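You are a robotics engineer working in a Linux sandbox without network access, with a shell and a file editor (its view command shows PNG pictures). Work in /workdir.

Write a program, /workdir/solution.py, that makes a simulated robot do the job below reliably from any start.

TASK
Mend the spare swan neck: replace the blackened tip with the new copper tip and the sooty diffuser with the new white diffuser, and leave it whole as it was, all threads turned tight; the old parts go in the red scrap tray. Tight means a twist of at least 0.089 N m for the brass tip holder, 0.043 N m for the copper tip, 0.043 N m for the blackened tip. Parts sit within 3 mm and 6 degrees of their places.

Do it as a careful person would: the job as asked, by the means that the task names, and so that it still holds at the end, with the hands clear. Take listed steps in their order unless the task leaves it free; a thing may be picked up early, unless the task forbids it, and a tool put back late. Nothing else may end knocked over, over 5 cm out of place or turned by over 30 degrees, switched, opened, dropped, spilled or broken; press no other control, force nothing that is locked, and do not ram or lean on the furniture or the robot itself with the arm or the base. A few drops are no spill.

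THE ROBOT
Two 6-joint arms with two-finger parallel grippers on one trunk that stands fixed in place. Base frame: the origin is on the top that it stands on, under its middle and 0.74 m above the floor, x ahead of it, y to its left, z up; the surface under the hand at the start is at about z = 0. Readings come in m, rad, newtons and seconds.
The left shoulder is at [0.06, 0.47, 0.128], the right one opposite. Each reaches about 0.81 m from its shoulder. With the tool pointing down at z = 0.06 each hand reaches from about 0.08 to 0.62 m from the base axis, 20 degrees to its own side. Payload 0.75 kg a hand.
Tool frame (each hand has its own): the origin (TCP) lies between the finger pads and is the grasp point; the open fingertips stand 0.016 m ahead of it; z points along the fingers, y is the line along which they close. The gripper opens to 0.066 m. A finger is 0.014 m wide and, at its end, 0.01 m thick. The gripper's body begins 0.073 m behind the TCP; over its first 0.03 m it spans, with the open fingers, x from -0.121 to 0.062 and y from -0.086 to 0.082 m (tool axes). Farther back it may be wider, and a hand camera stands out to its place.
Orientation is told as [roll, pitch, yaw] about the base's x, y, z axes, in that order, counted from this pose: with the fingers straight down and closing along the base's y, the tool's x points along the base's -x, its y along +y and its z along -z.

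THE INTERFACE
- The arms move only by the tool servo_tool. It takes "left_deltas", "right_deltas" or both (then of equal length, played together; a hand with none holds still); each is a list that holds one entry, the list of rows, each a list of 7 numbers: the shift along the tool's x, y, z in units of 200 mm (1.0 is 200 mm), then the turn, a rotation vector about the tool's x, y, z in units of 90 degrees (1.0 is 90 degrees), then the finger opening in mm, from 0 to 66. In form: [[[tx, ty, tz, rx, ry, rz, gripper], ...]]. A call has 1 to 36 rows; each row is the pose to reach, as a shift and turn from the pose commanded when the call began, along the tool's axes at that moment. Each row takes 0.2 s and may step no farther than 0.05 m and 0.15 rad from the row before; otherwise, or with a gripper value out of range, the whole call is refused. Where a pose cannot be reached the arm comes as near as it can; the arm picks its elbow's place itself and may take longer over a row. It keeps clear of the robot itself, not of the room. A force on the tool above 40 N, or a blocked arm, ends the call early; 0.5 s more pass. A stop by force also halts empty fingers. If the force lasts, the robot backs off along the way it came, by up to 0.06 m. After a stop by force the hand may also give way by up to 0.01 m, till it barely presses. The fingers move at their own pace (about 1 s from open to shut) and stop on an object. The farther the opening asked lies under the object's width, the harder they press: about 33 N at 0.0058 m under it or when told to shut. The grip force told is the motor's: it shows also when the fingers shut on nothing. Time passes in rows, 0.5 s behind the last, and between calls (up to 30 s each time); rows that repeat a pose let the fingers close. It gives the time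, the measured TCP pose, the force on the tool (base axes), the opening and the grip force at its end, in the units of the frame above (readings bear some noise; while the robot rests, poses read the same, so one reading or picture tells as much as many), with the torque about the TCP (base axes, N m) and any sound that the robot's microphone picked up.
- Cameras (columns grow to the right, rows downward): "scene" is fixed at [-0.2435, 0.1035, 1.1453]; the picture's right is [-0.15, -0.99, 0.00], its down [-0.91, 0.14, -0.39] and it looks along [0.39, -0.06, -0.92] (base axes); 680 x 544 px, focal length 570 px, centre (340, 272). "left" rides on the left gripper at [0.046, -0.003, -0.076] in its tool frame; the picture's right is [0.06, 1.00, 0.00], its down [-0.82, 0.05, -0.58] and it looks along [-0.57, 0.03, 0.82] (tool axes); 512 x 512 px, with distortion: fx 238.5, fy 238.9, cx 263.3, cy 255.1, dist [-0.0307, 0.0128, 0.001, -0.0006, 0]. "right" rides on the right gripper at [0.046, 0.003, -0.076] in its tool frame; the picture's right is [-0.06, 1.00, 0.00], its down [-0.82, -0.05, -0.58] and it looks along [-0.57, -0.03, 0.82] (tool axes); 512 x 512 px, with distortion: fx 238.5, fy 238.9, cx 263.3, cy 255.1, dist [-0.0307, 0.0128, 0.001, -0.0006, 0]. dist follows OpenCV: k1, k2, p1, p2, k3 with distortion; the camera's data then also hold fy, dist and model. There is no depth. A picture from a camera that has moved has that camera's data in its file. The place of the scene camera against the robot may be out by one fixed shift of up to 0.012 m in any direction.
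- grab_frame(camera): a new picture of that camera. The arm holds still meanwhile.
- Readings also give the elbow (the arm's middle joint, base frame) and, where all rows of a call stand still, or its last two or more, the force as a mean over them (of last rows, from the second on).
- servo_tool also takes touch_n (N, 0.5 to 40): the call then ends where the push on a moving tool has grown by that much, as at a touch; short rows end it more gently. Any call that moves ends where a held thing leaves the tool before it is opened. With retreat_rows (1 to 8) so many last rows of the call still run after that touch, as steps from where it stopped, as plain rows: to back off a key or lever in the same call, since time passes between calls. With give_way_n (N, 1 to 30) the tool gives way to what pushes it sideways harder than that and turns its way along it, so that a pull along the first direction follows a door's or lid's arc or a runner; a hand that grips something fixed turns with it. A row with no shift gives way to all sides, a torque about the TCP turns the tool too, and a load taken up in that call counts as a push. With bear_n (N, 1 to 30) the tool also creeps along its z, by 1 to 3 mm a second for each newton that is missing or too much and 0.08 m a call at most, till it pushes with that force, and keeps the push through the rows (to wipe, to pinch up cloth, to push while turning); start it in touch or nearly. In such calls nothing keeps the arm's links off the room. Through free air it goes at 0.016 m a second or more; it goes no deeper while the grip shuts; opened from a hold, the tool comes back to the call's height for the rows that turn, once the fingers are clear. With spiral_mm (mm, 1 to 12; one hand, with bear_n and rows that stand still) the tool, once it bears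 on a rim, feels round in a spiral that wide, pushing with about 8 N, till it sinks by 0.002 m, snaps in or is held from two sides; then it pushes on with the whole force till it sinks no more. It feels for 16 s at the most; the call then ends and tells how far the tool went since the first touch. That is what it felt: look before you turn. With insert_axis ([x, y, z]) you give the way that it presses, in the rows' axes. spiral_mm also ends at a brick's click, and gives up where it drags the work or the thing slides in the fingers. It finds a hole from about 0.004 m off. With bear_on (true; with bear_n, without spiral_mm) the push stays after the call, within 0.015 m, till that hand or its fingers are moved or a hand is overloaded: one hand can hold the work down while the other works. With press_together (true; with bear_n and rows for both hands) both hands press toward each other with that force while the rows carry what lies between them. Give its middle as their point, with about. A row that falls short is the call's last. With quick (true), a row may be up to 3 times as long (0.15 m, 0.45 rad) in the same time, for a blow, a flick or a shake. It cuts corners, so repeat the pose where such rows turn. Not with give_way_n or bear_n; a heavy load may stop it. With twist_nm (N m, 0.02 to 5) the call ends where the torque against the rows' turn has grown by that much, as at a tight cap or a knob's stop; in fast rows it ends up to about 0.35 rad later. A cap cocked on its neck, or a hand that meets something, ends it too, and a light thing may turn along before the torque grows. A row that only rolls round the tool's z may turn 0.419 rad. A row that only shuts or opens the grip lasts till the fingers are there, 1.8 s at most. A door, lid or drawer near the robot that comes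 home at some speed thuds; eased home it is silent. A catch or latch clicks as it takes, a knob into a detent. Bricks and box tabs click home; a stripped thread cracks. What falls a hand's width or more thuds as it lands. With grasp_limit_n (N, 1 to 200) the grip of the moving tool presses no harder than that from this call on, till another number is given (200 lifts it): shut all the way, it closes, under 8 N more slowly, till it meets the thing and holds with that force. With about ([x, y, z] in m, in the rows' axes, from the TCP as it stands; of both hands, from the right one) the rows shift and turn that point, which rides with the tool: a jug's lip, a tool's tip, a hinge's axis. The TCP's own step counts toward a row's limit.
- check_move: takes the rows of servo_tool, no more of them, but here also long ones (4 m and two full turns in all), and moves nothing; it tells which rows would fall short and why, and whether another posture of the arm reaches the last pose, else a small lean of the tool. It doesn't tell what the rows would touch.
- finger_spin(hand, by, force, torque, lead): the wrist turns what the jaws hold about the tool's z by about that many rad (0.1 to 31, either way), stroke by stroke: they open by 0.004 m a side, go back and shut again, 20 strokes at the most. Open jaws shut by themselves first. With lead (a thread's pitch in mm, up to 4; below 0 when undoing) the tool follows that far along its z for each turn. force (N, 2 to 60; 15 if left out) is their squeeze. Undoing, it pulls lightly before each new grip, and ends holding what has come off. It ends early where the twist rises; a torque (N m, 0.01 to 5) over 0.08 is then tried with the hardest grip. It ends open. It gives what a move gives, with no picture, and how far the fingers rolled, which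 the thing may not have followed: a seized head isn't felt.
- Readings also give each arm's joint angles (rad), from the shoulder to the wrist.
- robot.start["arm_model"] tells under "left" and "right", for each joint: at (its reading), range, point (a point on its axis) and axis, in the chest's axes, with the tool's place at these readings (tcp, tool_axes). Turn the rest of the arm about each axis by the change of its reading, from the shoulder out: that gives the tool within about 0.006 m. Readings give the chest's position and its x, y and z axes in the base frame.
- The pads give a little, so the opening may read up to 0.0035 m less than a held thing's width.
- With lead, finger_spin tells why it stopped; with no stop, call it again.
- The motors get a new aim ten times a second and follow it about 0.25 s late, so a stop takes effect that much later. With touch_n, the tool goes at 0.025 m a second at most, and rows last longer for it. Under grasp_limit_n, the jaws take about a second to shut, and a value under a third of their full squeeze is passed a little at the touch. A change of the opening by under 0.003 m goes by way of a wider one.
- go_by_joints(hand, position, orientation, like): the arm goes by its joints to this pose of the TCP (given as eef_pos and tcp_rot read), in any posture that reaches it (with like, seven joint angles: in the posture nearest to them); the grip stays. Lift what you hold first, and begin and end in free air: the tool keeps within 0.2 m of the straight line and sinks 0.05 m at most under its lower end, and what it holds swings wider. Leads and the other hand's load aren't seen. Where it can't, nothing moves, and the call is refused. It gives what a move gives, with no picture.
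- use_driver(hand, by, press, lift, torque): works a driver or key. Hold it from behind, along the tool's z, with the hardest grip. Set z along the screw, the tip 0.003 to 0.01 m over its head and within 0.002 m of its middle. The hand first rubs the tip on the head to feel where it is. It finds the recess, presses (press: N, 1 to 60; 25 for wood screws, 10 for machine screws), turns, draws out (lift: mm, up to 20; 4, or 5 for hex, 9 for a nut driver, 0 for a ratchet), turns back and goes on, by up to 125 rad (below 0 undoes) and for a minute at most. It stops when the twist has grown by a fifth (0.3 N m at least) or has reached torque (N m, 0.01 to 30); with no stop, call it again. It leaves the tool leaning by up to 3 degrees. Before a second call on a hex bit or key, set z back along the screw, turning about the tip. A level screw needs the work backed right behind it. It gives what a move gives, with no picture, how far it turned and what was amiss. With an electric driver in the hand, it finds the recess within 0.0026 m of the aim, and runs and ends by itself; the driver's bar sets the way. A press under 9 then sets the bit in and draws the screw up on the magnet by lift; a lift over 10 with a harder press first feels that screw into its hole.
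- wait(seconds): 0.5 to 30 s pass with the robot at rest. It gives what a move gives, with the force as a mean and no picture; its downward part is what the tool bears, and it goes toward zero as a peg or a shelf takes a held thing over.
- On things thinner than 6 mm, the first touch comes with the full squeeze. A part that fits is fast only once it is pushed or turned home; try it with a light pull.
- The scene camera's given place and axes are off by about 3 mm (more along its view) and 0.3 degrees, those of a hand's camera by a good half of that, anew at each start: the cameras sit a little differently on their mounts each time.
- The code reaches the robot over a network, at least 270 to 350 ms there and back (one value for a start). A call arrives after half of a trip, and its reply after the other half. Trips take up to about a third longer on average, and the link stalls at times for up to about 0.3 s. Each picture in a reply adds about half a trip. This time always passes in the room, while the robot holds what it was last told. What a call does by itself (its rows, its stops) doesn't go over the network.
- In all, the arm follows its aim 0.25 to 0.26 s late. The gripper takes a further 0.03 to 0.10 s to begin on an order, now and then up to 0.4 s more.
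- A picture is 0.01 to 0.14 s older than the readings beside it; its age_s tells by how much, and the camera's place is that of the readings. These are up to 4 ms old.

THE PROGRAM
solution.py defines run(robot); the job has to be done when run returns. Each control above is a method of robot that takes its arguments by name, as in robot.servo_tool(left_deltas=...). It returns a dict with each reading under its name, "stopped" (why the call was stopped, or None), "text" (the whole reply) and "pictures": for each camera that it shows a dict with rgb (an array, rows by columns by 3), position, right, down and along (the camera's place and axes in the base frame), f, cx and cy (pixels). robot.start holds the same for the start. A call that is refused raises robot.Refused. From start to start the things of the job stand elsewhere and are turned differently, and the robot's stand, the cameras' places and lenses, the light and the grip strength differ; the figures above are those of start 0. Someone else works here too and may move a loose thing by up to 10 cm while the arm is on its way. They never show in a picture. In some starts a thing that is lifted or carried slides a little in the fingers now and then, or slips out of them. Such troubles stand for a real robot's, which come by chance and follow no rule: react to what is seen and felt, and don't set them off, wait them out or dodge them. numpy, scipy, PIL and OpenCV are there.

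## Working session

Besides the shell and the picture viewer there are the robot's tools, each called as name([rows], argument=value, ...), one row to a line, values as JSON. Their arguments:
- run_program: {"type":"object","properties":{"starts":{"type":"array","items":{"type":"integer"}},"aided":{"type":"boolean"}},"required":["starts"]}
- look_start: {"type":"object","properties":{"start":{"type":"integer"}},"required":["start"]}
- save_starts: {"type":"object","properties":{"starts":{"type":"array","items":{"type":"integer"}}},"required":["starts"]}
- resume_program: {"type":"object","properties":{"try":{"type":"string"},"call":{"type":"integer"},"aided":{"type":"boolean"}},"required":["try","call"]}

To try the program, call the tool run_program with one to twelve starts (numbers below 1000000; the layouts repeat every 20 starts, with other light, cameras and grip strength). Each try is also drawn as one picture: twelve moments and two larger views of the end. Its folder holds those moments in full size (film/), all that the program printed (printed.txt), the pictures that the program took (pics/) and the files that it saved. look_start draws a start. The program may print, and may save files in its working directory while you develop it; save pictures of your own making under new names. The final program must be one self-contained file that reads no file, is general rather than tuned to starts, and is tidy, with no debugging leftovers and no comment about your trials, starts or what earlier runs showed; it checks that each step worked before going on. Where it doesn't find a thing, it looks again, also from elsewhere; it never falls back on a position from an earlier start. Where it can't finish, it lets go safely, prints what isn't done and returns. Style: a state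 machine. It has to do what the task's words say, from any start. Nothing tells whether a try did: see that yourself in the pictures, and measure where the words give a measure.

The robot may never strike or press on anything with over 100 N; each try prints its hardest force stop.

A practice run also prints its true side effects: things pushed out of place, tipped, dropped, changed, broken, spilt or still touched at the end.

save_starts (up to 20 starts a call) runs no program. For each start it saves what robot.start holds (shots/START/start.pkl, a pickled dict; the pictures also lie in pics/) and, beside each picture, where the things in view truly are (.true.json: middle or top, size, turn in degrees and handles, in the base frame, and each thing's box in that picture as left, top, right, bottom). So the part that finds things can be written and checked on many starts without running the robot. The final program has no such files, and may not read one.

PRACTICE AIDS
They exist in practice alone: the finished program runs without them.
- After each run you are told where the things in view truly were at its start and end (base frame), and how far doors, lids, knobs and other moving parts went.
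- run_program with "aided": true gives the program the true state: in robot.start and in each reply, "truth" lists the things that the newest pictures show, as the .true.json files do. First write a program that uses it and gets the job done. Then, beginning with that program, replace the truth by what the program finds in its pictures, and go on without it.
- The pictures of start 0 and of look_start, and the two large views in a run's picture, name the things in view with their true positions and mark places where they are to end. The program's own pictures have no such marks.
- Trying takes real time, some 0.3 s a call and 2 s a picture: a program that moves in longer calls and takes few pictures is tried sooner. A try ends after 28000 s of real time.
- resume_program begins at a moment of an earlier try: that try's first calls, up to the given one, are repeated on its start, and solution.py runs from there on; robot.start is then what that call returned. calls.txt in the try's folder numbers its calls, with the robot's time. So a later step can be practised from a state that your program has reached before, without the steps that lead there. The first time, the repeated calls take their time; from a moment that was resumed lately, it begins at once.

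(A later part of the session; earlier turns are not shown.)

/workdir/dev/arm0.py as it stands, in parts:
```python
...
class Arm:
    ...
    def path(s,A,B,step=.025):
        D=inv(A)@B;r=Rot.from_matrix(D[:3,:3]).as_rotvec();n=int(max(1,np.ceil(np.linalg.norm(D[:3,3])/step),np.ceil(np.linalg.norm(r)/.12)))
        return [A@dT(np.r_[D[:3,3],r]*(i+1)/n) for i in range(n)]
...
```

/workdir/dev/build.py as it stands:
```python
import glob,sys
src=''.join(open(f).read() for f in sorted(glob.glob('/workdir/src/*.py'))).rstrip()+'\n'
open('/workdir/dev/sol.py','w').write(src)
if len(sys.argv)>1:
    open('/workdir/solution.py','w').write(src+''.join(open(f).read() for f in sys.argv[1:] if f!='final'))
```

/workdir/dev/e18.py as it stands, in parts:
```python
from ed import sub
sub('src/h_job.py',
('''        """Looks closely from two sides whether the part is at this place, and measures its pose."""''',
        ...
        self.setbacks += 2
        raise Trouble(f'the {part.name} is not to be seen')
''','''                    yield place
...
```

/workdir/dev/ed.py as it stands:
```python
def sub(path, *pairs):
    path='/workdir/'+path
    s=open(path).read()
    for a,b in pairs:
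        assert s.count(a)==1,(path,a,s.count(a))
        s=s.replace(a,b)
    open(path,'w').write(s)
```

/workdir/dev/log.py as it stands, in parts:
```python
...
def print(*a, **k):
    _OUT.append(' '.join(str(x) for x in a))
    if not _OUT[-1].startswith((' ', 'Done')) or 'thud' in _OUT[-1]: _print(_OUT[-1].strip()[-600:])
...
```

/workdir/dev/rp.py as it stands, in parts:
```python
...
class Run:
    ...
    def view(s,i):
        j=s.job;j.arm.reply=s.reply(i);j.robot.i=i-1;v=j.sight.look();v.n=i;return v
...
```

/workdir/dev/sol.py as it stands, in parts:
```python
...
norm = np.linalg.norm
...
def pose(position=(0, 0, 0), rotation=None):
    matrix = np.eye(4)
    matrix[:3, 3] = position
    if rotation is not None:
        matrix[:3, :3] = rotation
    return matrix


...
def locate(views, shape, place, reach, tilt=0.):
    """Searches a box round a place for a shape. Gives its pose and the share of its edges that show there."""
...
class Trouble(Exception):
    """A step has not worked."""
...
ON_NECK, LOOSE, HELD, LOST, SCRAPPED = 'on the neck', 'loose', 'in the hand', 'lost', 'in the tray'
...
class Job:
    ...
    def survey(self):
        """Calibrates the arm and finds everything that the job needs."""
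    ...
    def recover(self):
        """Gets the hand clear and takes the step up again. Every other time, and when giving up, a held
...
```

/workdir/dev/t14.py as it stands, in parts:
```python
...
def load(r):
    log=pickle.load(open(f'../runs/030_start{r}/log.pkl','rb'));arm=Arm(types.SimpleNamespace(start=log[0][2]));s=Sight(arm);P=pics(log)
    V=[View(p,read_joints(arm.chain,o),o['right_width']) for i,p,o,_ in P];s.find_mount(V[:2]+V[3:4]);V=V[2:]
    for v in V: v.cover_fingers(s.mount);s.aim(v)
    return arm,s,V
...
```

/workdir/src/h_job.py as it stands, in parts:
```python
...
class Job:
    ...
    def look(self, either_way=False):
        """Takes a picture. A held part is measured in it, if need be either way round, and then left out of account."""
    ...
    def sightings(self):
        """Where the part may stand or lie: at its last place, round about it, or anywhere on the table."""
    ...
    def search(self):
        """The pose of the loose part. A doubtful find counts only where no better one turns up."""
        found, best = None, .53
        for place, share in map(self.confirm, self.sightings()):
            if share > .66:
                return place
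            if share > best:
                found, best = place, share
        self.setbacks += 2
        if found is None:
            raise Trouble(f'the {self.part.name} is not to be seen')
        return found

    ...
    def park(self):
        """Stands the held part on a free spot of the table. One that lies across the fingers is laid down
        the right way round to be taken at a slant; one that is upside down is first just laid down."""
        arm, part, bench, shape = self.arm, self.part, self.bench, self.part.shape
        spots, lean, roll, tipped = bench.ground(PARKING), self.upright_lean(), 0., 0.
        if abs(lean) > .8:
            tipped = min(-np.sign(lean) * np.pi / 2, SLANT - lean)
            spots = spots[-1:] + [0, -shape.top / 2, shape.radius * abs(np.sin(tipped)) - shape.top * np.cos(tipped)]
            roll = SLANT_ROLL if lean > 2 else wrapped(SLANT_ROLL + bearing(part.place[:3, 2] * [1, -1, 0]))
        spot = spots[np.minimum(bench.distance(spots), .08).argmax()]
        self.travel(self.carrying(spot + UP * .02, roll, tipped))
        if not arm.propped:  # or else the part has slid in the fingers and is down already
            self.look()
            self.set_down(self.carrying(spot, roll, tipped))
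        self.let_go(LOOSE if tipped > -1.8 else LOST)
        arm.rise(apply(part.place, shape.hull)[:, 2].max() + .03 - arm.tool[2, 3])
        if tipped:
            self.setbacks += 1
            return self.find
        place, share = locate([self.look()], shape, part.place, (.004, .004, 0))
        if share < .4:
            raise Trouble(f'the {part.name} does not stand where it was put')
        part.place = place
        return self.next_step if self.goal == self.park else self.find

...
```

View /workdir/v/s.png

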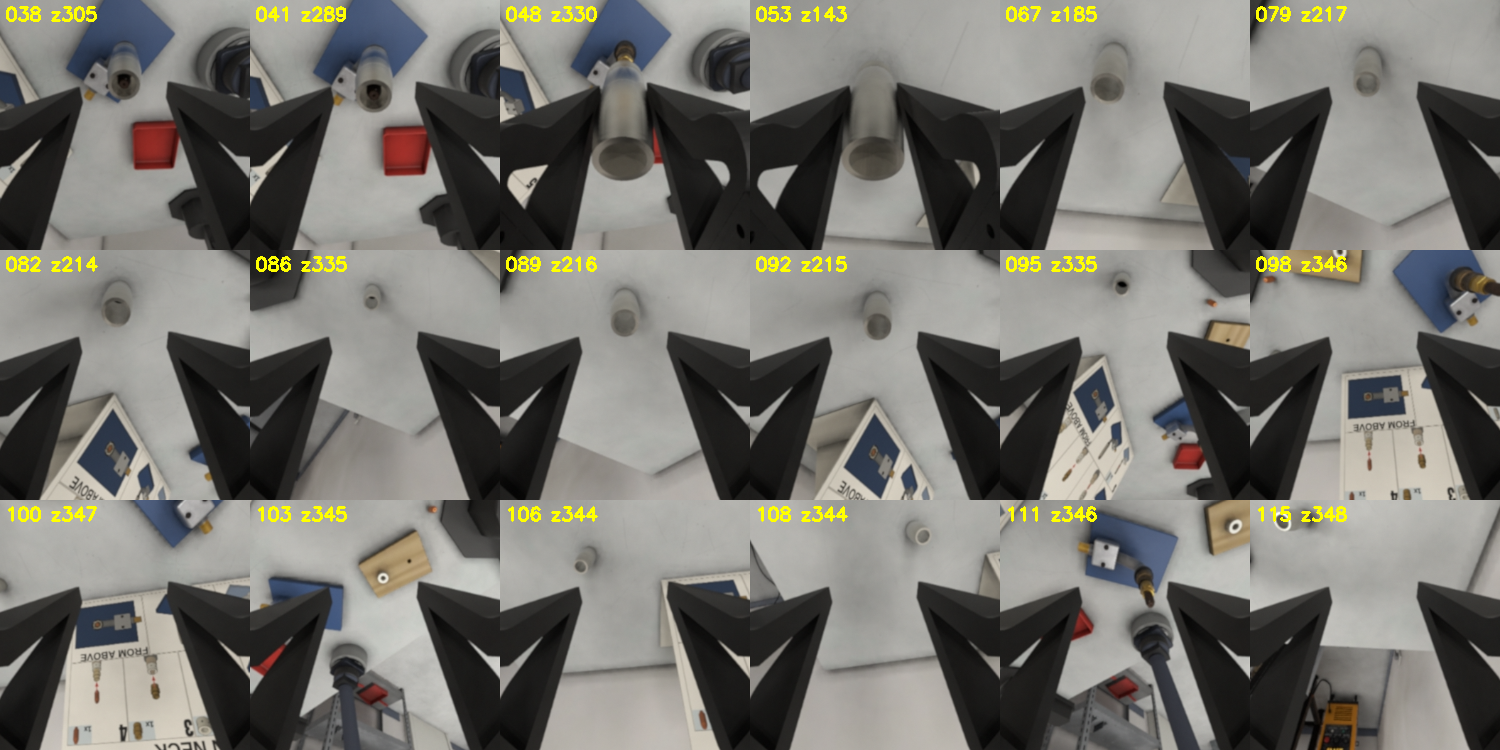

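```bash
cd /workdir; python3 - <<'E'
import cv2,glob,numpy as np,json
def row(d,lo,n):
    fs=[f for f in sorted(glob.glob(f'/workdir/runs/{d}/pics/*_right.png')) if int(f[-13:-10])>=lo]
    out=[]
    for f in fs:
        p=json.load(open(f[:-3]+'json'))
        if p['position'][2]>.2 or p['position'][1]>-.3: continue
        im=cv2.imread(f)[80:432,87:439]; im=cv2.resize(im,(250,250))
        cv2.putText(im,f[-13:-10]+' %d %d %d'%tuple(1000*np.array(p['position'])),(5,20),0,.55,(0,255,255),2); out.append(im)
        if len(out)==n: break
    return out+[out[0]*0]*(n-len(out))
ims=row('069_start2243',50,12)+row('068_start1907',50,6)
cv2.imwrite('/workdir/v/s.png',np.vstack([np.hstack(ims[i:i+6]) for i in (0,6,12)]))
E
awk '$1>36 && $1<62' runs/069_start2243/calls.txt | tr '\n' ';' | sed 's/ s servo_tool//g; s/ s grab_frame/G/g; s/ s go_by_joints/J/g'; echo; grep -h set_down runs/070_start2243/detail.txt
```

```text
37 97.2;38 101.3;39 106.3;40 106.8G;41 109.1;42 110.3;43 111.4;44 112.5;45 113.7;46 114.8;47 115.9;48 117.0J;49 118.7;50 121.7;51 122.2G;52 123.5J;53 125.0;54 127.5;55 129.4;56 130.9;57 131.6 s check_move;58 133.8;59 137.4;60 139.7;61 140.1G;
    set_down [54.9, 53.2, 51.7, 51.0, 51.1, 50.5] [-2.3, 0.3, 16.4]
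    set_down [27.7, 28.6, 26.2, 23.8, 23.8, 22.5, 22.4, 22.2] [-6.3, 3.0, 22.6]
    set_down [27.7, 29.0, 26.9, 25.7, 23.8, 22.1, 21.8, 20.6, 20.4] [-1.9, -0.1, 16.0]
```

View /workdir/v/s.png

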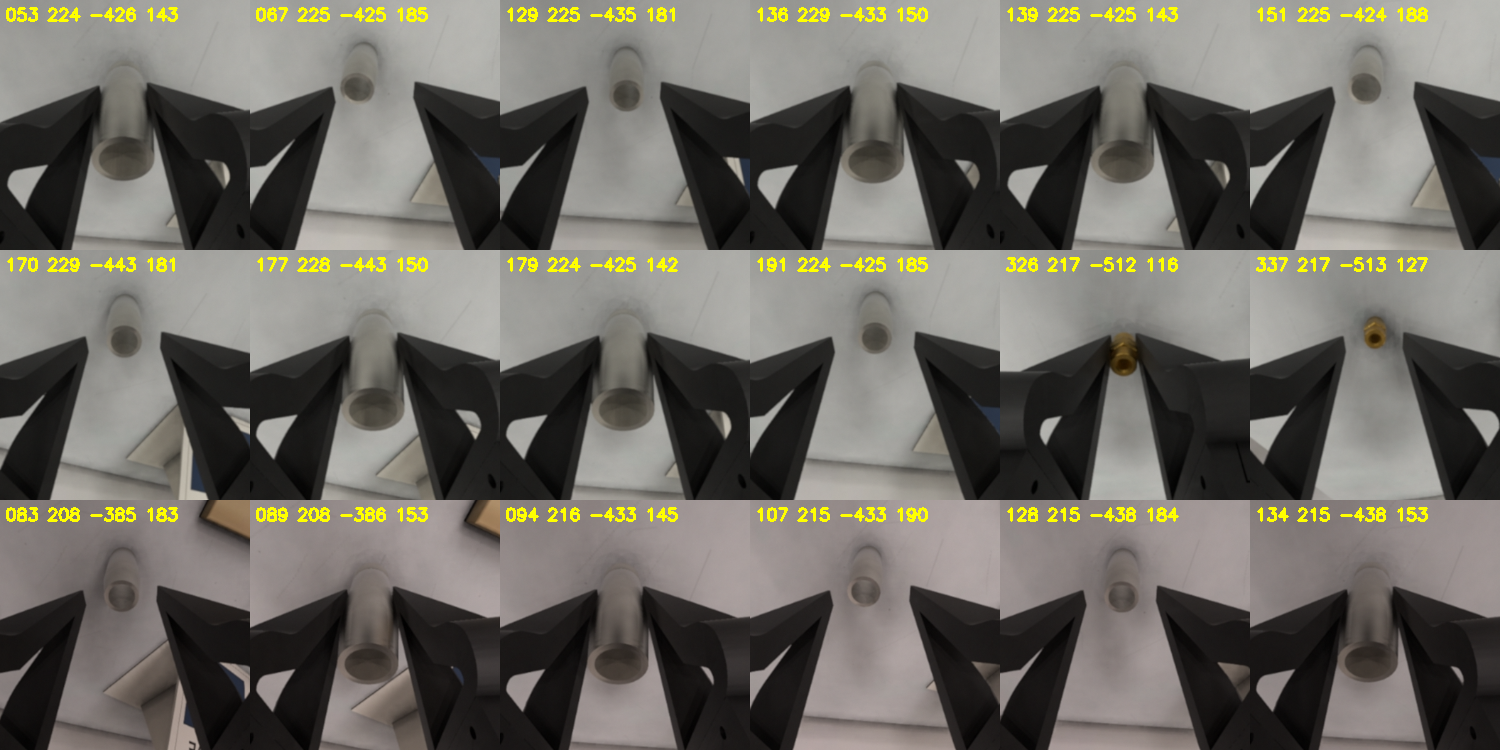

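```bash
cd /workdir/dev; python3 - <<'E'
from ed import sub
sub('src/h_job.py',
("        place, share = locate([self.look()], shape, part.place, (.004, .004, 0))\n",
 "        place, share = locate([self.look()], shape, part.place, (.012, .012, 0))\n"),
('''        """The pose of the loose part. A doubtful find counts only where no better one turns up."""
        found, best = None, .53
        for place, share in map(self.confirm, self.sightings()):
            if share > .66:
                return place
''','''        """The pose of the loose part. A doubtful find counts only where the part was left, or where no better
        one turns up."""
        part, found, best = self.part, None, .53
        for place, share in map(self.confirm, self.sightings()):
            unmoved = part.site == LOOSE and not self.setbacks and norm((place - part.place)[:3, 3]) < .006
            if share > (.5 if unmoved else .66):
                return place
'''),
("raise Trouble(f'the {self.part.name} is not to be seen')","raise Trouble(f'the {part.name} is not to be seen')"))
E
python3 build.py; cat > t83.py <<'E'
from rp import *
import glob
def one(name):
    try: r=Run(name)
    except Exception as e: return []
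    out=[]
    for who,ns,cams,sh,P,share,mount in r.F:
        if who!='park': continue
        v=r.view(ns[0]);shape=globals()[sh[0]]
        res=[locate([v],shape,P@pose([dx,dy,0]),(.012,.012,0)) for dx,dy in ((0,0),(.003,.009),(-.008,-.006))]
        away=locate([v],shape,P@pose([0,.04,0]),(.012,.012,0))[1]
        out.append((name,sh[0],share,min(s for _,s in res),max(norm((p-P)[:3,3])*1000 for p,_ in res),away))
    return out
if __name__=='__main__':
    from multiprocessing import Pool
    names=[os.path.basename(d) for p in ('070','064','060') for d in sorted(glob.glob(f'/workdir/runs/{p}_*'))]
    R=[o for some in Pool(4).map(one,names) for o in some]
    print(len(R),'fits; worst share loss %.2f; worst shift %.1f mm; best share on empty table %.2f'%(max(o[2]-o[3] for o in R),max(o[4] for o in R),max(o[5] for o in R)))
    for o in R:
        if o[2]-o[3]>.06 or o[4]>1 or o[5]>.3: print('%s %s old %.2f new %.2f shift %.1f empty %.2f'%o)
E
time python3 t83.py
```

```text
53 fits; worst share loss 0.04; worst shift 8.4 mm; best share on empty table 0.18
064_start1382 SHROUD old 0.30 new 0.81 shift 8.4 empty 0.18
060_start1361 SHROUD old 0.17 new 0.24 shift 8.1 empty 0.13
real	0m11.679s
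user	0m14.998s
sys	0m3.361s
```

```bash
cd /workdir; python3 dev/build.py final; awk 'length>120' solution.py; python3 -c "import solution"; cp solution.py dev/solution_071.txt; diff dev/solution_068.txt solution.py; grep -n "open(\|pickle\|truth\|RESUME\|sleep" solution.py; sed -n 1,30p solution.py
```

```text
1264,1265c1264,1266
<         """The pose of the loose part. A doubtful find counts only where no better one turns up."""
<         found, best = None, .53
---
>         """The pose of the loose part. A doubtful find counts only where the part was left, or where no better
>         one turns up."""
>         part, found, best = self.part, None, .53
1267c1268,1269
<             if share > .66:
---
>             unmoved = part.site == LOOSE and not self.setbacks and norm((place - part.place)[:3, 3]) < .006
>             if share > (.5 if unmoved else .66):
1273c1275
<             raise Trouble(f'the {self.part.name} is not to be seen')
---
>             raise Trouble(f'the {part.name} is not to be seen')
1477c1479
<         place, share = locate([self.look()], shape, part.place, (.004, .004, 0))
---
>         place, share = locate([self.look()], shape, part.place, (.012, .012, 0))
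"""Mend the spare swan neck: a new diffuser and a new tip go in, the old ones into the scrap tray.

The right arm does all the work. It first calibrates itself on the neck's base plate and the spares
board, finds every part by fitting its outline to the hand camera's pictures, and then runs through
the states of `Job`. Lengths are in metres, angles in radians, poses are 4 x 4 matrices.
"""
import itertools
import re

import cv2
import numpy as np
from scipy.spatial.transform import Rotation

# ---------------------------------------------------------------------------------------- geometry

inv = np.linalg.inv
norm = np.linalg.norm
FULL_TURN = 2 * np.pi
UP = np.array([0., 0., 1.])
FINGERS_DOWN = np.diag([-1., 1., -1.])


def pose(position=(0, 0, 0), rotation=None):
    matrix = np.eye(4)
    matrix[:3, 3] = position
    if rotation is not None:
        matrix[:3, :3] = rotation
    return matrix
```

run_program(starts=[2348,2369,2390,2411,2432,2453,2474,2495,2516,2537,2558,2579], aided=false)

```text
start 2348: the program ran to its end; ended at 1406 s after 643 calls; force stops 0; side effects: none; picture: runs/071_start2348/film.png
truly, at the start (base frame, m): swan neck holder middle [0.188, -0.036, 0.075], turned -65.0 degrees; white diffuser middle [0.158, -0.193, 0.028], turned -94.0 degrees; copper tip middle [0.052, -0.332, 0.015], turned 20.0 degrees; nickel gas shroud middle [0.199, -0.06, 0.154], turned -65.0 degrees; red scrap tray top [0.13, 0.143, 0.004], turned -92.0 degrees; spares board middle [0.156, -0.221, 0.013], turned -94.0 degrees
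truly, at the end (base frame, m): swan neck holder middle [0.188, -0.036, 0.075], turned -65.0 degrees; nickel gas shroud middle [0.2, -0.06, 0.154], turned -77.0 degrees; blackened tip middle [0.129, 0.154, 0.009], turned -8.0 degrees; sooty diffuser middle [0.129, 0.126, 0.012], turned -52.0 degrees; red scrap tray top [0.131, 0.146, 0.004], turned -92.0 degrees; spares board middle [0.155, -0.221, 0.013], turned -94.0 degrees; neck leaflet middle [0.454, -0.046, 0.133], turned -85.0 degrees
survey: the pictures of neck and board do not agree
Done: take the shroud off
Done: tighten the holder, so that it stays when the tip is undone
Done: scrap the blackened tip
Done: take the holder off
Done: scrap the sooty diffuser
Done: fit the white diffuser
mount: the part has slipped out of the fingers
Done: screw the holder on
Done: screw the copper tip in
mount: the part has slipped out of the fingers
Done: push the shroud on

start 2369: the program ran to its end; ended at 1246 s after 593 calls; force stops 0; side effects: none; picture: runs/071_start2369/film.png
truly, at the start (base frame, m): swan neck holder middle [0.174, -0.059, 0.075], turned -112.0 degrees; white diffuser middle [0.167, -0.218, 0.028], turned -91.0 degrees; copper tip middle [0.088, -0.199, 0.015], turned 81.0 degrees; nickel gas shroud middle [0.164, -0.084, 0.154], turned -112.0 degrees; red scrap tray top [0.112, 0.154, 0.004], turned -112.0 degrees; spares board middle [0.166, -0.246, 0.013], turned -91.0 degrees
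truly, at the end (base frame, m): swan neck holder middle [0.174, -0.06, 0.075], turned -112.0 degrees; nickel gas shroud middle [0.165, -0.084, 0.154], turned -128.0 degrees; blackened tip middle [0.115, 0.164, 0.009], turned -11.0 degrees; sooty diffuser middle [0.106, 0.138, 0.012], turned -102.0 degrees; red scrap tray top [0.112, 0.156, 0.004], turned -112.0 degrees; spares board middle [0.166, -0.246, 0.013], turned -91.0 degrees; neck leaflet middle [0.448, -0.074, 0.133], turned -81.0 degrees
Done: take the shroud off
Done: tighten the holder, so that it stays when the tip is undone
Done: scrap the blackened tip
Done: take the holder off
Done: scrap the sooty diffuser
Done: fit the white diffuser
Done: screw the holder on
Done: screw the copper tip in
Done: push the shroud on

start 2390: the program ran to its end; ended at 1282 s after 594 calls; force stops 0; side effects: none; picture: runs/071_start2390/film.png
truly, at the start (base frame, m): swan neck holder middle [0.209, -0.039, 0.075], turned -86.0 degrees; white diffuser middle [0.112, -0.216, 0.028], turned -86.0 degrees; copper tip middle [0.071, -0.27, 0.015], turned 80.0 degrees; nickel gas shroud middle [0.211, -0.066, 0.154], turned -86.0 degrees; blackened tip middle [0.211, -0.066, 0.179], turned -86.0 degrees; red scrap tray top [0.105, 0.138, 0.004], turned -103.0 degrees; spares board middle [0.114, -0.244, 0.013], turned -86.0 degrees; neck leaflet middle [0.433, -0.071, 0.133], turned -97.0 degrees
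truly, at the end (base frame, m): swan neck holder middle [0.209, -0.039, 0.075], turned -86.0 degrees; copper tip middle [0.211, -0.066, 0.179], turned -149.0 degrees; nickel gas shroud middle [0.211, -0.065, 0.154], turned -87.0 degrees; blackened tip middle [0.109, 0.151, 0.009], turned -5.0 degrees; sooty diffuser middle [0.1, 0.126, 0.012], turned -71.0 degrees; red scrap tray top [0.105, 0.143, 0.004], turned -103.0 degrees; spares board middle [0.116, -0.244, 0.013], turned -85.0 degrees; neck leaflet middle [0.433, -0.071, 0.133], turned -97.0 degrees
Done: move the copper tip, which the board could knock over
Done: take the shroud off
Done: tighten the holder, so that it stays when the tip is undone
Done: scrap the blackened tip
Done: take the holder off
Done: scrap the sooty diffuser
Done: fit the white diffuser
Done: screw the holder on
Done: screw the copper tip in
Done: push the shroud on

start 2411: the program ran to its end; ended at 1133 s after 537 calls; force stops 0; side effects: none; picture: runs/071_start2411/film.png
truly, at the start (base frame, m): swan neck holder middle [0.259, -0.042, 0.075], turned -88.0 degrees; white diffuser middle [0.183, -0.225, 0.028], turned -121.0 degrees; copper tip middle [0.123, -0.095, 0.015], turned 23.0 degrees; nickel gas shroud middle [0.26, -0.069, 0.154], turned -88.0 degrees; blackened tip middle [0.26, -0.069, 0.179], turned -88.0 degrees; red scrap tray top [0.163, 0.144, 0.004], turned -90.0 degrees; neck leaflet middle [0.446, -0.051, 0.133], turned -86.0 degrees; spares board middle [0.169, -0.249, 0.013], turned -121.0 degrees
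truly, at the end (base frame, m): swan neck holder middle [0.26, -0.043, 0.075], turned -88.0 degrees; copper tip middle [0.26, -0.069, 0.179], turned 169.0 degrees; nickel gas shroud middle [0.26, -0.069, 0.154], turned -88.0 degrees; blackened tip middle [0.161, 0.149, 0.009], turned -9.0 degrees; sooty diffuser middle [0.162, 0.124, 0.012], turned -70.0 degrees; red scrap tray top [0.163, 0.145, 0.004], turned -90.0 degrees; spares board middle [0.169, -0.249, 0.013], turned -121.0 degrees; neck leaflet middle [0.446, -0.051, 0.133], turned -86.0 degrees
Done: take the shroud off
Done: tighten the holder, so that it stays when the tip is undone
Done: scrap the blackened tip
Done: take the holder off
Done: scrap the sooty diffuser
Done: fit the white diffuser
Done: screw the holder on
Done: screw the copper tip in
Done: push the shroud on

start 2432: the program ran to its end; ended at 1233 s after 572 calls; force stops 0; side effects: none; picture: runs/071_start2432/film.png
truly, at the start (base frame, m): swan neck holder middle [0.24, -0.063, 0.075], turned -109.0 degrees; white diffuser middle [0.127, -0.223, 0.028], turned -86.0 degrees; copper tip middle [0.114, -0.117, 0.015], turned -30.0 degrees; nickel gas shroud middle [0.231, -0.088, 0.154], turned -109.0 degrees; blackened tip middle [0.231, -0.088, 0.179], turned -109.0 degrees; red scrap tray top [0.107, 0.136, 0.004], turned -91.0 degrees; neck leaflet middle [0.458, -0.093, 0.133], turned -93.0 degrees; spares board middle [0.128, -0.251, 0.013], turned -86.0 degrees
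truly, at the end (base frame, m): swan neck holder middle [0.24, -0.063, 0.075], turned -109.0 degrees; copper tip middle [0.231, -0.088, 0.179], turned 90.0 degrees; nickel gas shroud middle [0.231, -0.088, 0.154], turned -109.0 degrees; blackened tip middle [0.101, 0.148, 0.009], turned -5.0 degrees; sooty diffuser middle [0.11, 0.123, 0.012], turned -93.0 degrees; red scrap tray top [0.108, 0.14, 0.004], turned -91.0 degrees; spares board middle [0.128, -0.251, 0.013], turned -86.0 degrees; neck leaflet middle [0.458, -0.093, 0.133], turned -93.0 degrees
Done: take the shroud off
Done: tighten the holder, so that it stays when the tip is undone
Done: scrap the blackened tip
Done: take the holder off
Done: scrap the sooty diffuser
Done: fit the white diffuser
Done: screw the holder on
Done: screw the copper tip in
Done: push the shroud on

start 2453: the program ran to its end; ended at 1215 s after 563 calls; force stops 0; side effects: none; picture: runs/071_start2453/film.png
truly, at the start (base frame, m): swan neck holder middle [0.216, -0.061, 0.075], turned -39.0 degrees; white diffuser middle [0.106, -0.212, 0.028], turned -88.0 degrees; copper tip middle [0.203, -0.233, 0.015], turned -65.0 degrees; nickel gas shroud middle [0.237, -0.077, 0.154], turned -39.0 degrees; red scrap tray top [0.109, 0.137, 0.004], turned -80.0 degrees; spares board middle [0.107, -0.24, 0.013], turned -88.0 degrees; neck leaflet middle [0.483, -0.058, 0.133], turned -87.0 degrees
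truly, at the end (base frame, m): swan neck holder middle [0.216, -0.061, 0.075], turned -39.0 degrees; nickel gas shroud middle [0.237, -0.077, 0.154], turned -39.0 degrees; blackened tip middle [0.103, 0.146, 0.009], turned -6.0 degrees; sooty diffuser middle [0.112, 0.124, 0.012], turned -14.0 degrees; red scrap tray top [0.109, 0.139, 0.004], turned -80.0 degrees; spares board middle [0.107, -0.24, 0.013], turned -88.0 degrees; neck leaflet middle [0.483, -0.058, 0.133], turned -87.0 degrees
Done: take the shroud off
Done: tighten the holder, so that it stays when the tip is undone
Done: scrap the blackened tip
Done: take the holder off
Done: scrap the sooty diffuser
Done: fit the white diffuser
Done: screw the holder on
Done: screw the copper tip in
Done: push the shroud on

start 2474: the program ran to its end; ended at 1116 s after 518 calls; force stops 0; side effects: none; picture: runs/071_start2474/film.png
truly, at the start (base frame, m): swan neck holder middle [0.158, -0.079, 0.075], turned -65.0 degrees; white diffuser middle [0.101, -0.259, 0.028], turned -68.0 degrees; copper tip middle [0.021, -0.265, 0.015], turned -54.0 degrees; nickel gas shroud middle [0.169, -0.104, 0.154], turned -65.0 degrees; red scrap tray top [0.119, 0.102, 0.004], turned -94.0 degrees; neck leaflet middle [0.398, -0.083, 0.133], turned -93.0 degrees; spares board middle [0.112, -0.284, 0.013], turned -68.0 degrees
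truly, at the end (base frame, m): swan neck holder middle [0.158, -0.079, 0.075], turned -65.0 degrees; nickel gas shroud middle [0.169, -0.103, 0.154], turned -62.0 degrees; blackened tip middle [0.119, 0.113, 0.009], turned -6.0 degrees; sooty diffuser middle [0.119, 0.088, 0.012], turned -56.0 degrees; red scrap tray top [0.119, 0.105, 0.004], turned -94.0 degrees; spares board middle [0.112, -0.284, 0.013], turned -68.0 degrees; neck leaflet middle [0.398, -0.083, 0.133], turned -93.0 degrees
Done: take the shroud off
Done: tighten the holder, so that it stays when the tip is undone
Done: scrap the blackened tip
Done: take the holder off
Done: scrap the sooty diffuser
Done: fit the white diffuser
Done: screw the holder on
Done: screw the copper tip in
Done: push the shroud on

start 2495: the program ran to its end; ended at 1193 s after 583 calls; force stops 0; side effects: none; picture: runs/071_start2495/film.png
truly, at the start (base frame, m): swan neck holder middle [0.186, -0.061, 0.075], turned -33.0 degrees; white diffuser middle [0.141, -0.213, 0.028], turned -82.0 degrees; copper tip middle [0.085, -0.346, 0.015], turned 11.0 degrees; nickel gas shroud middle [0.208, -0.076, 0.154], turned -33.0 degrees; red scrap tray top [0.169, 0.146, 0.004], turned -97.0 degrees; spares board middle [0.145, -0.24, 0.013], turned -82.0 degrees
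truly, at the end (base frame, m): swan neck holder middle [0.186, -0.062, 0.075], turned -34.0 degrees; nickel gas shroud middle [0.208, -0.076, 0.154], turned -34.0 degrees; blackened tip middle [0.17, 0.158, 0.009], turned -11.0 degrees; sooty diffuser middle [0.166, 0.129, 0.012], turned -24.0 degrees; red scrap tray top [0.17, 0.15, 0.004], turned -97.0 degrees; spares board middle [0.145, -0.24, 0.013], turned -82.0 degrees; neck leaflet middle [0.421, -0.053, 0.133], turned -91.0 degrees
Done: take the shroud off
Done: tighten the holder, so that it stays when the tip is undone
Done: scrap the blackened tip
Done: take the holder off
Done: scrap the sooty diffuser
Done: fit the white diffuser
Done: screw the holder on
Done: screw the copper tip in
Done: push the shroud on

start 2516: the program ran to its end; ended at 1156 s after 530 calls; force stops 0; side effects: none; picture: runs/071_start2516/film.png
truly, at the start (base frame, m): swan neck holder middle [0.192, -0.062, 0.075], turned -99.0 degrees; white diffuser middle [0.121, -0.214, 0.028], turned -108.0 degrees; copper tip middle [0.156, -0.348, 0.015], turned -123.0 degrees; nickel gas shroud middle [0.188, -0.088, 0.154], turned -99.0 degrees; blackened tip middle [0.188, -0.088, 0.179], turned -99.0 degrees; red scrap tray top [0.146, 0.14, 0.004], turned -101.0 degrees; neck leaflet middle [0.426, -0.045, 0.133], turned -81.0 degrees; spares board middle [0.112, -0.241, 0.013], turned -108.0 degrees
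truly, at the end (base frame, m): swan neck holder middle [0.192, -0.062, 0.075], turned -99.0 degrees; copper tip middle [0.188, -0.088, 0.179], turned 56.0 degrees; nickel gas shroud middle [0.19, -0.089, 0.154], turned -97.0 degrees; blackened tip middle [0.146, 0.149, 0.009], turned -11.0 degrees; sooty diffuser middle [0.143, 0.125, 0.012], turned -86.0 degrees; red scrap tray top [0.146, 0.142, 0.004], turned -101.0 degrees; spares board middle [0.112, -0.241, 0.013], turned -108.0 degrees; neck leaflet middle [0.426, -0.045, 0.133], turned -81.0 degrees
Done: take the shroud off
Done: tighten the holder, so that it stays when the tip is undone
Done: scrap the blackened tip
Done: take the holder off
Done: scrap the sooty diffuser
Done: fit the white diffuser
Done: screw the holder on
Done: screw the copper tip in
Done: push the shroud on

start 2537: the program ran to its end; ended at 1264 s after 586 calls; force stops 0; side effects: none; picture: runs/071_start2537/film.png
truly, at the start (base frame, m): swan neck holder middle [0.203, -0.057, 0.075], turned -40.0 degrees; white diffuser middle [0.104, -0.238, 0.028], turned -89.0 degrees; copper tip middle [0.207, -0.204, 0.015], turned 79.0 degrees; nickel gas shroud middle [0.223, -0.074, 0.154], turned -40.0 degrees; blackened tip middle [0.223, -0.074, 0.179], turned -40.0 degrees; red scrap tray top [0.168, 0.143, 0.004], turned -87.0 degrees; spares board middle [0.105, -0.266, 0.013], turned -89.0 degrees; neck leaflet middle [0.449, -0.04, 0.133], turned -81.0 degrees
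truly, at the end (base frame, m): swan neck holder middle [0.203, -0.057, 0.075], turned -40.0 degrees; copper tip middle [0.223, -0.074, 0.179], turned -96.0 degrees; nickel gas shroud middle [0.223, -0.074, 0.154], turned -40.0 degrees; blackened tip middle [0.167, 0.156, 0.009], turned -13.0 degrees; sooty diffuser middle [0.169, 0.124, 0.012], turned -27.0 degrees; red scrap tray top [0.168, 0.146, 0.004], turned -87.0 degrees; spares board middle [0.105, -0.266, 0.013], turned -89.0 degrees; neck leaflet middle [0.449, -0.04, 0.133], turned -81.0 degrees
Done: take the shroud off
Done: tighten the holder, so that it stays when the tip is undone
Done: scrap the blackened tip
park: the part has slipped out of the fingers
Done: take the holder off
Done: scrap the sooty diffuser
Done: fit the white diffuser
Done: screw the holder on
Done: screw the copper tip in
Done: push the shroud on

start 2558: the program ran to its end; ended at 1699 s after 742 calls; force stops 0; side effects: none; picture: runs/071_start2558/film.png
truly, at the start (base frame, m): swan neck holder middle [0.205, -0.035, 0.075], turned -63.0 degrees; white diffuser middle [0.158, -0.252, 0.028], turned -61.0 degrees; copper tip middle [0.061, -0.223, 0.015], turned -167.0 degrees; nickel gas shroud middle [0.217, -0.058, 0.154], turned -63.0 degrees; blackened tip middle [0.217, -0.058, 0.179], turned -63.0 degrees; red scrap tray top [0.166, 0.154, 0.004], turned -91.0 degrees; spares board middle [0.171, -0.277, 0.013], turned -61.0 degrees; neck leaflet middle [0.462, -0.069, 0.133], turned -90.0 degrees
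truly, at the end (base frame, m): swan neck holder middle [0.205, -0.035, 0.075], turned -63.0 degrees; copper tip middle [0.217, -0.059, 0.179], turned -47.0 degrees; nickel gas shroud middle [0.218, -0.058, 0.154], turned -65.0 degrees; blackened tip middle [0.163, 0.167, 0.009], turned -10.0 degrees; sooty diffuser middle [0.166, 0.137, 0.012], turned -53.0 degrees; red scrap tray top [0.166, 0.158, 0.004], turned -91.0 degrees; spares board middle [0.171, -0.276, 0.013], turned -60.0 degrees; neck leaflet middle [0.462, -0.069, 0.133], turned -90.0 degrees
survey: the pictures of neck and board do not agree
survey: the pictures of neck and board do not agree
survey: the pictures of neck and board do not agree
survey: the pictures of neck and board do not agree
survey: the pictures of neck and board do not agree
survey: the pictures of neck and board do not agree
survey: the pictures of neck and board do not agree
Done: take the shroud off
Done: tighten the holder, so that it stays when the tip is undone
Done: scrap the blackened tip
Done: take the holder off
Done: scrap the sooty diffuser
Done: fit the white diffuser
Done: screw the holder on
Done: screw the copper tip in
Done: push the shroud on

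start 2579: the program ran to its end; ended at 1233 s after 589 calls; force stops 0; side effects: none; picture: runs/071_start2579/film.png
truly, at the start (base frame, m): swan neck holder middle [0.192, -0.068, 0.075], turned -113.0 degrees; white diffuser middle [0.091, -0.254, 0.028], turned -69.0 degrees; copper tip middle [0.07, -0.324, 0.029], turned -24.0 degrees; nickel gas shroud middle [0.181, -0.093, 0.154], turned -113.0 degrees; red scrap tray top [0.165, 0.156, 0.004], turned -118.0 degrees; spares board middle [0.101, -0.28, 0.013], turned -69.0 degrees; neck leaflet middle [0.463, -0.086, 0.133], turned -100.0 degrees
truly, at the end (base frame, m): swan neck holder middle [0.192, -0.068, 0.075], turned -113.0 degrees; nickel gas shroud middle [0.181, -0.093, 0.154], turned -113.0 degrees; blackened tip middle [0.172, 0.169, 0.009], turned -13.0 degrees; sooty diffuser middle [0.155, 0.145, 0.012], turned -104.0 degrees; red scrap tray top [0.165, 0.16, 0.004], turned -118.0 degrees; spares board middle [0.101, -0.28, 0.013], turned -69.0 degrees; neck leaflet middle [0.463, -0.086, 0.133], turned -100.0 degrees
Done: move the copper tip, which the board could knock over
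Done: take the shroud off
Done: tighten the holder, so that it stays when the tip is undone
Done: scrap the blackened tip
Done: take the holder off
Done: scrap the sooty diffuser
Done: fit the white diffuser
Done: screw the holder on
Done: screw the copper tip in
Done: push the shroud on
```

```bash
cd /workdir; cat src/f_sight.py; cat > dev/x9.py <<'E'


def main(job):
    for k in range(2):
        try:
            job.survey(); print('survey ok'); break
        except Trouble as e:
            print('survey:', e); job.setbacks += 1; job.recover()
E
python3 dev/build.py dev/log.py dev/x9.py
```

```text
# ------------------------------------------------------------------------------------------- sight


class Sight:
    """The right hand's camera, and the calibration that its pictures give."""

    def __init__(self, arm):
        self.arm = arm
        self.mount = inv(read_pose(arm.reply)) @ camera_pose(arm.reply['pictures']['right'])

    def aim(self, view):
        view.tool = self.arm.chain.true_pose(view.joints)
        view.camera = view.tool @ self.mount
        view.cover_fingers(self.mount)

    def look(self):
        view = View(self.arm.robot.grab_frame(camera='right')['pictures']['right'], self.arm.joints, self.arm.width)
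        self.aim(view)
        return view

    def find_mount(self, views):
        """Finds the camera's place on the tool from where the fingers show."""
        shifts = grid(*[span(.006, .00075)] * 3)
        scores = sum(view.support(self.mount, view.fingers, shifts, 2) for view in views)
        given, x = self.mount, np.r_[-shifts[scores.argmax()] @ self.mount[:3, :3], 0, 0, 0]
        for reach in (4, 3, 2):
            matches = [view.match(given @ nudge(x), view.fingers, reach) for view in views]
            x = robust_fit(lambda y: np.concatenate([match.errors(given @ nudge(y)) for match in matches]),
                           x, [.007] * 3 + [.005] * 3)
        self.mount = given @ nudge(x)

    def calibrate(self, views, neck, board):
        """Fits the arm's errors, the camera's mount and the poses of neck and board to these views."""
        chain, mount, shapes = self.arm.chain, self.mount, (PLATE, BOARD, Stack((NECK, 0), (SHROUD, .112)))
        places, pairs = [], []
        for index, (box, rough) in enumerate(((PLATE, neck), (BOARD, board))):
            spots = [(view, spot_box(view, box, rough[:3, 3] * [1, 1, 0], .09, tilt=.1)) for view in views]
            spots = [(view, place) for view, place in spots if place is not None]
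            if len(spots) < 4:
                raise Trouble('the neck or the board shows in too few pictures')
            way = max((place[:3, 0] for _, place in spots), key=lambda x: sum(x @ place[:3, 0] for _, place in spots))
            spots = [(view, place if place[:3, 0] @ way > 0 else half_turned(box, place)) for view, place in spots]
            pairs += [(index, view.match(view.eye(place), box, 2)) for view, place in spots]
            places.append(on_table(*np.median([place[:2, 3] for _, place in spots], 0), bearing(way)))
        fingers = [view.match(mount, view.fingers, 2) for view in views]

        def unpack(x):
            plate, spares = (place @ nudge(np.insert(y, 3, [0, 0])) for place, y in zip(places, x[14:].reshape(2, 4)))
            cameras = {view: chain.true_pose(view.joints, x[:8]) @ mount @ nudge(x[8:14]) for view in views}
            return (plate, spares, plate), cameras

        def residuals(x):
            poses, cameras = unpack(x)
            return np.concatenate([match.errors(inv(poses[index]) @ cameras[match.view]) for index, match in pairs]
                                  + [match.errors(mount @ nudge(x[8:14])) for match in fingers])

        spread = [.02] + [.15] * 5 + [.003] * 2 + [.006] * 3 + [.009] * 3 + [.15, .15, .01, .6] * 2
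        x = usual = np.r_[np.zeros(6), BENDING, np.zeros(14)]
        for scale in (20, 2):
            x = robust_fit(residuals, x, spread, usual, rounds=3, scale=scale)
        for reach in (4, 3, 2):
            poses, cameras = unpack(x)
            pairs = [(index, view.match(inv(poses[index]) @ cameras[view], shape, reach))
                     for view in views for index, shape in enumerate(shapes)]
            x = robust_fit(residuals, x, spread, usual, rounds=2, scale=reach / 5)
        poses, cameras = unpack(x)
        for index in range(len(shapes)):
            shares = [match.share(inv(poses[index]) @ cameras[match.view]) for shape, match in pairs if shape == index]
            if np.greater(shares, .4).sum() < 5:
                raise Trouble('the pictures of neck and board do not agree')
        chain.errors, self.mount = x[:8], mount @ nudge(x[8:14])
        for view in views:
            self.aim(view)
        return poses[:2]
```

run_program(starts=[2558,2348], aided=true)

```text
start 2558: the program ran to its end; ended at 58 s after 24 calls; force stops 0; side effects: none; picture: runs/072_start2558/film.png
truly, at the start (base frame, m): swan neck holder middle [0.205, -0.035, 0.075], turned -63.0 degrees; white diffuser middle [0.158, -0.252, 0.028], turned -61.0 degrees; copper tip middle [0.061, -0.223, 0.015], turned -167.0 degrees; nickel gas shroud middle [0.217, -0.058, 0.154], turned -63.0 degrees; blackened tip middle [0.217, -0.058, 0.179], turned -63.0 degrees; red scrap tray top [0.166, 0.154, 0.004], turned -91.0 degrees; spares board middle [0.171, -0.277, 0.013], turned -61.0 degrees; neck leaflet middle [0.462, -0.069, 0.133], turned -90.0 degrees
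truly, at the end (base frame, m): swan neck holder middle [0.205, -0.035, 0.075], turned -63.0 degrees; white diffuser middle [0.158, -0.252, 0.028], turned -61.0 degrees; copper tip middle [0.061, -0.223, 0.015], turned -167.0 degrees; nickel gas shroud middle [0.217, -0.058, 0.154], turned -63.0 degrees; blackened tip middle [0.217, -0.058, 0.179], turned -63.0 degrees; red scrap tray top [0.166, 0.154, 0.004], turned -91.0 degrees; spares board middle [0.171, -0.277, 0.013], turned -61.0 degrees; neck leaflet middle [0.462, -0.069, 0.133], turned -90.0 degrees
survey ok
cpu 15 calls 25 pics 11

start 2348: the program ran to its end; ended at 59 s after 24 calls; force stops 0; side effects: none; picture: runs/072_start2348/film.png
truly, at the start (base frame, m): swan neck holder middle [0.188, -0.036, 0.075], turned -65.0 degrees; white diffuser middle [0.158, -0.193, 0.028], turned -94.0 degrees; copper tip middle [0.052, -0.332, 0.015], turned 20.0 degrees; nickel gas shroud middle [0.199, -0.06, 0.154], turned -65.0 degrees; red scrap tray top [0.13, 0.143, 0.004], turned -92.0 degrees; spares board middle [0.156, -0.221, 0.013], turned -94.0 degrees
truly, at the end (base frame, m): swan neck holder middle [0.188, -0.036, 0.075], turned -65.0 degrees; white diffuser middle [0.158, -0.193, 0.028], turned -94.0 degrees; copper tip middle [0.052, -0.332, 0.015], turned 20.0 degrees; nickel gas shroud middle [0.199, -0.06, 0.154], turned -65.0 degrees; red scrap tray top [0.13, 0.143, 0.004], turned -92.0 degrees; spares board middle [0.156, -0.221, 0.013], turned -94.0 degrees; neck leaflet middle [0.454, -0.046, 0.133], turned -85.0 degrees; red scrap tray middle [0.13, 0.143, 0.014], turned -92.0 degrees
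survey ok
cpu 17 calls 25 pics 11
```

```bash
cd /workdir; cp dev/solution_071.txt solution.py
```

```text
(no output)
```

```bash
cd /workdir; ls runs/071_start2558/pics | grep png | head -30 | tr '\n' ' '; cat runs/071_start2558/pics/$(ls runs/071_start2558/pics | grep json | sed -n 5p); echo; cat src/d_chain.py; grep -v "^  \[" runs/072_start2558/detail.txt | head -5
```

```text
000_left.png 000_right.png 000_scene.png 005_right.png 007_right.png 010_right.png 012_right.png 015_right.png 018_right.png 020_right.png 023_right.png 025_right.png 028_right.png 031_right.png 041_right.png 043_right.png 046_right.png 048_right.png 051_right.png 054_right.png 056_right.png 059_right.png 061_right.png 064_right.png 067_right.png 076_right.png 079_right.png 081_right.png 084_right.png 086_right.png {"position": [0.1151, -0.1861, 0.3472], "right": [0.1301, 0.9915, 0.002], "down": [0.8103, -0.1075, 0.576], "along": [0.5713, -0.0733, -0.8174], "f": 238.5, "cx": 263.3, "cy": 255.1, "fy": 238.9, "dist": [-0.0307, 0.0128, 0.001, -0.0006, 0], "model": "radial", "age_s": 0.035}
# --------------------------------------------------------------------------------------------- arm

JOINTS = [0, 1, 3, 4, 5, 6]
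ROLL = np.eye(6)[5]
BENDING = [-.026, .017]


class Chain:
    """The right arm's kinematics, and how the true tool lies against the one that the motors read."""

    def __init__(self, start):
        model, chest = start['arm_model']['right'], np.array(start['chest position'])
        self.home = np.array(model['at'])[JOINTS]
        self.points = np.array(model['point'])[JOINTS] + chest
        self.axes = unit(np.array(model['axis'])[JOINTS])
        self.tool = pose(model['tcp'] + chest, squared_up(model['tool_axes']))
        self.shoulder = self.points[1]
        self.errors = np.zeros(8)  # six joint offsets, then how shoulder and elbow bend under the arm's weight

    def links(self, joints):
        """The tool's pose, and a point and the axis of each joint."""
        moved, points, axes = np.eye(4), [], []
        for point, axis, angle in zip(self.points, self.axes, joints - self.home):
            points.append(apply(moved, point))
            axes.append(moved[:3, :3] @ axis)
            rotation = turn(axis * angle)
            moved = moved @ pose(point - rotation @ point, rotation)
        return moved @ self.tool, np.array(points), np.array(axes)

    def forward(self, joints):
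        return self.links(joints)[0]

    def solve(self, target, joints):
        for _ in range(30):
            tool, points, axes = self.links(joints)
            slopes = np.r_[np.cross(axes, tool[:3, 3] - points).T, axes.T]
            step = np.linalg.solve(slopes, np.r_[target[:3, 3] - tool[:3, 3], turn_between(tool, target)])
            joints = joints + step / max(1, abs(step).max() / .4)
            if abs(step).max() < 1e-6:
                break
        return joints

    def levers(self, joints):
        """How far upper arm, forearm and hand each reach out, seen from above."""
        tool, points, axes = self.links(joints)
        return np.diff([points[1], points[2], points[4], tool[:3, 3]], axis=0) @ np.cross(axes[1], UP)

    def bend(self, joints, errors):
        upper, fore, _ = self.levers(joints)
        return errors[:6] + [0, errors[6] * (upper + fore), errors[7] * fore, 0, 0, 0]

    def true_pose(self, joints, errors=None):
        return self.forward(joints + self.bend(joints, self.errors if errors is None else errors))

    def joints_for(self, target, near):
        """The joint readings at which the true tool is at the target."""
        true = self.solve(target, near)
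        return true - self.bend(true - self.bend(true, self.errors), self.errors)

    def lag(self, joints):
        """How far the soft joints sag below their command, and how far friction holds them back."""
        levers = self.levers(joints)
        sag = np.array([0, levers @ [.063, .047, .018], levers @ [0, .021, .008], 0, levers[2] * .025, 0])
        return sag, np.array([.004, .018 + .85 * abs(sag[1]), .015, .004, .008, .005]) / 2


def read_pose(reply):
    return pose(reply['right_eef_pos'], Rotation.from_euler('xyz', reply['right_tcp_rot']).as_matrix() @ FINGERS_DOWN)


def read_joints(chain, reply):
    return chain.solve(read_pose(reply), np.array(reply['right_joint angles'])[JOINTS])


    errors [-0.   0.3 -0.7  2.3 -0.5 -1.5 -1.4  1. ] [215.3 -52.8  -1.2] [ 172.4 -271.9   -2.3]
    candidates [24] [([158.0, -248.0, 18.0], [0.0, 0.0, 1.0]), ([158.0, -248.0, 18.0], [0.0, -0.0, 1.0])]
    candidates [24] [([62.0, -220.0, -2.0], [0.0, -0.0, 1.0])]
survey ok
cpu 15 calls 25 pics 11
```

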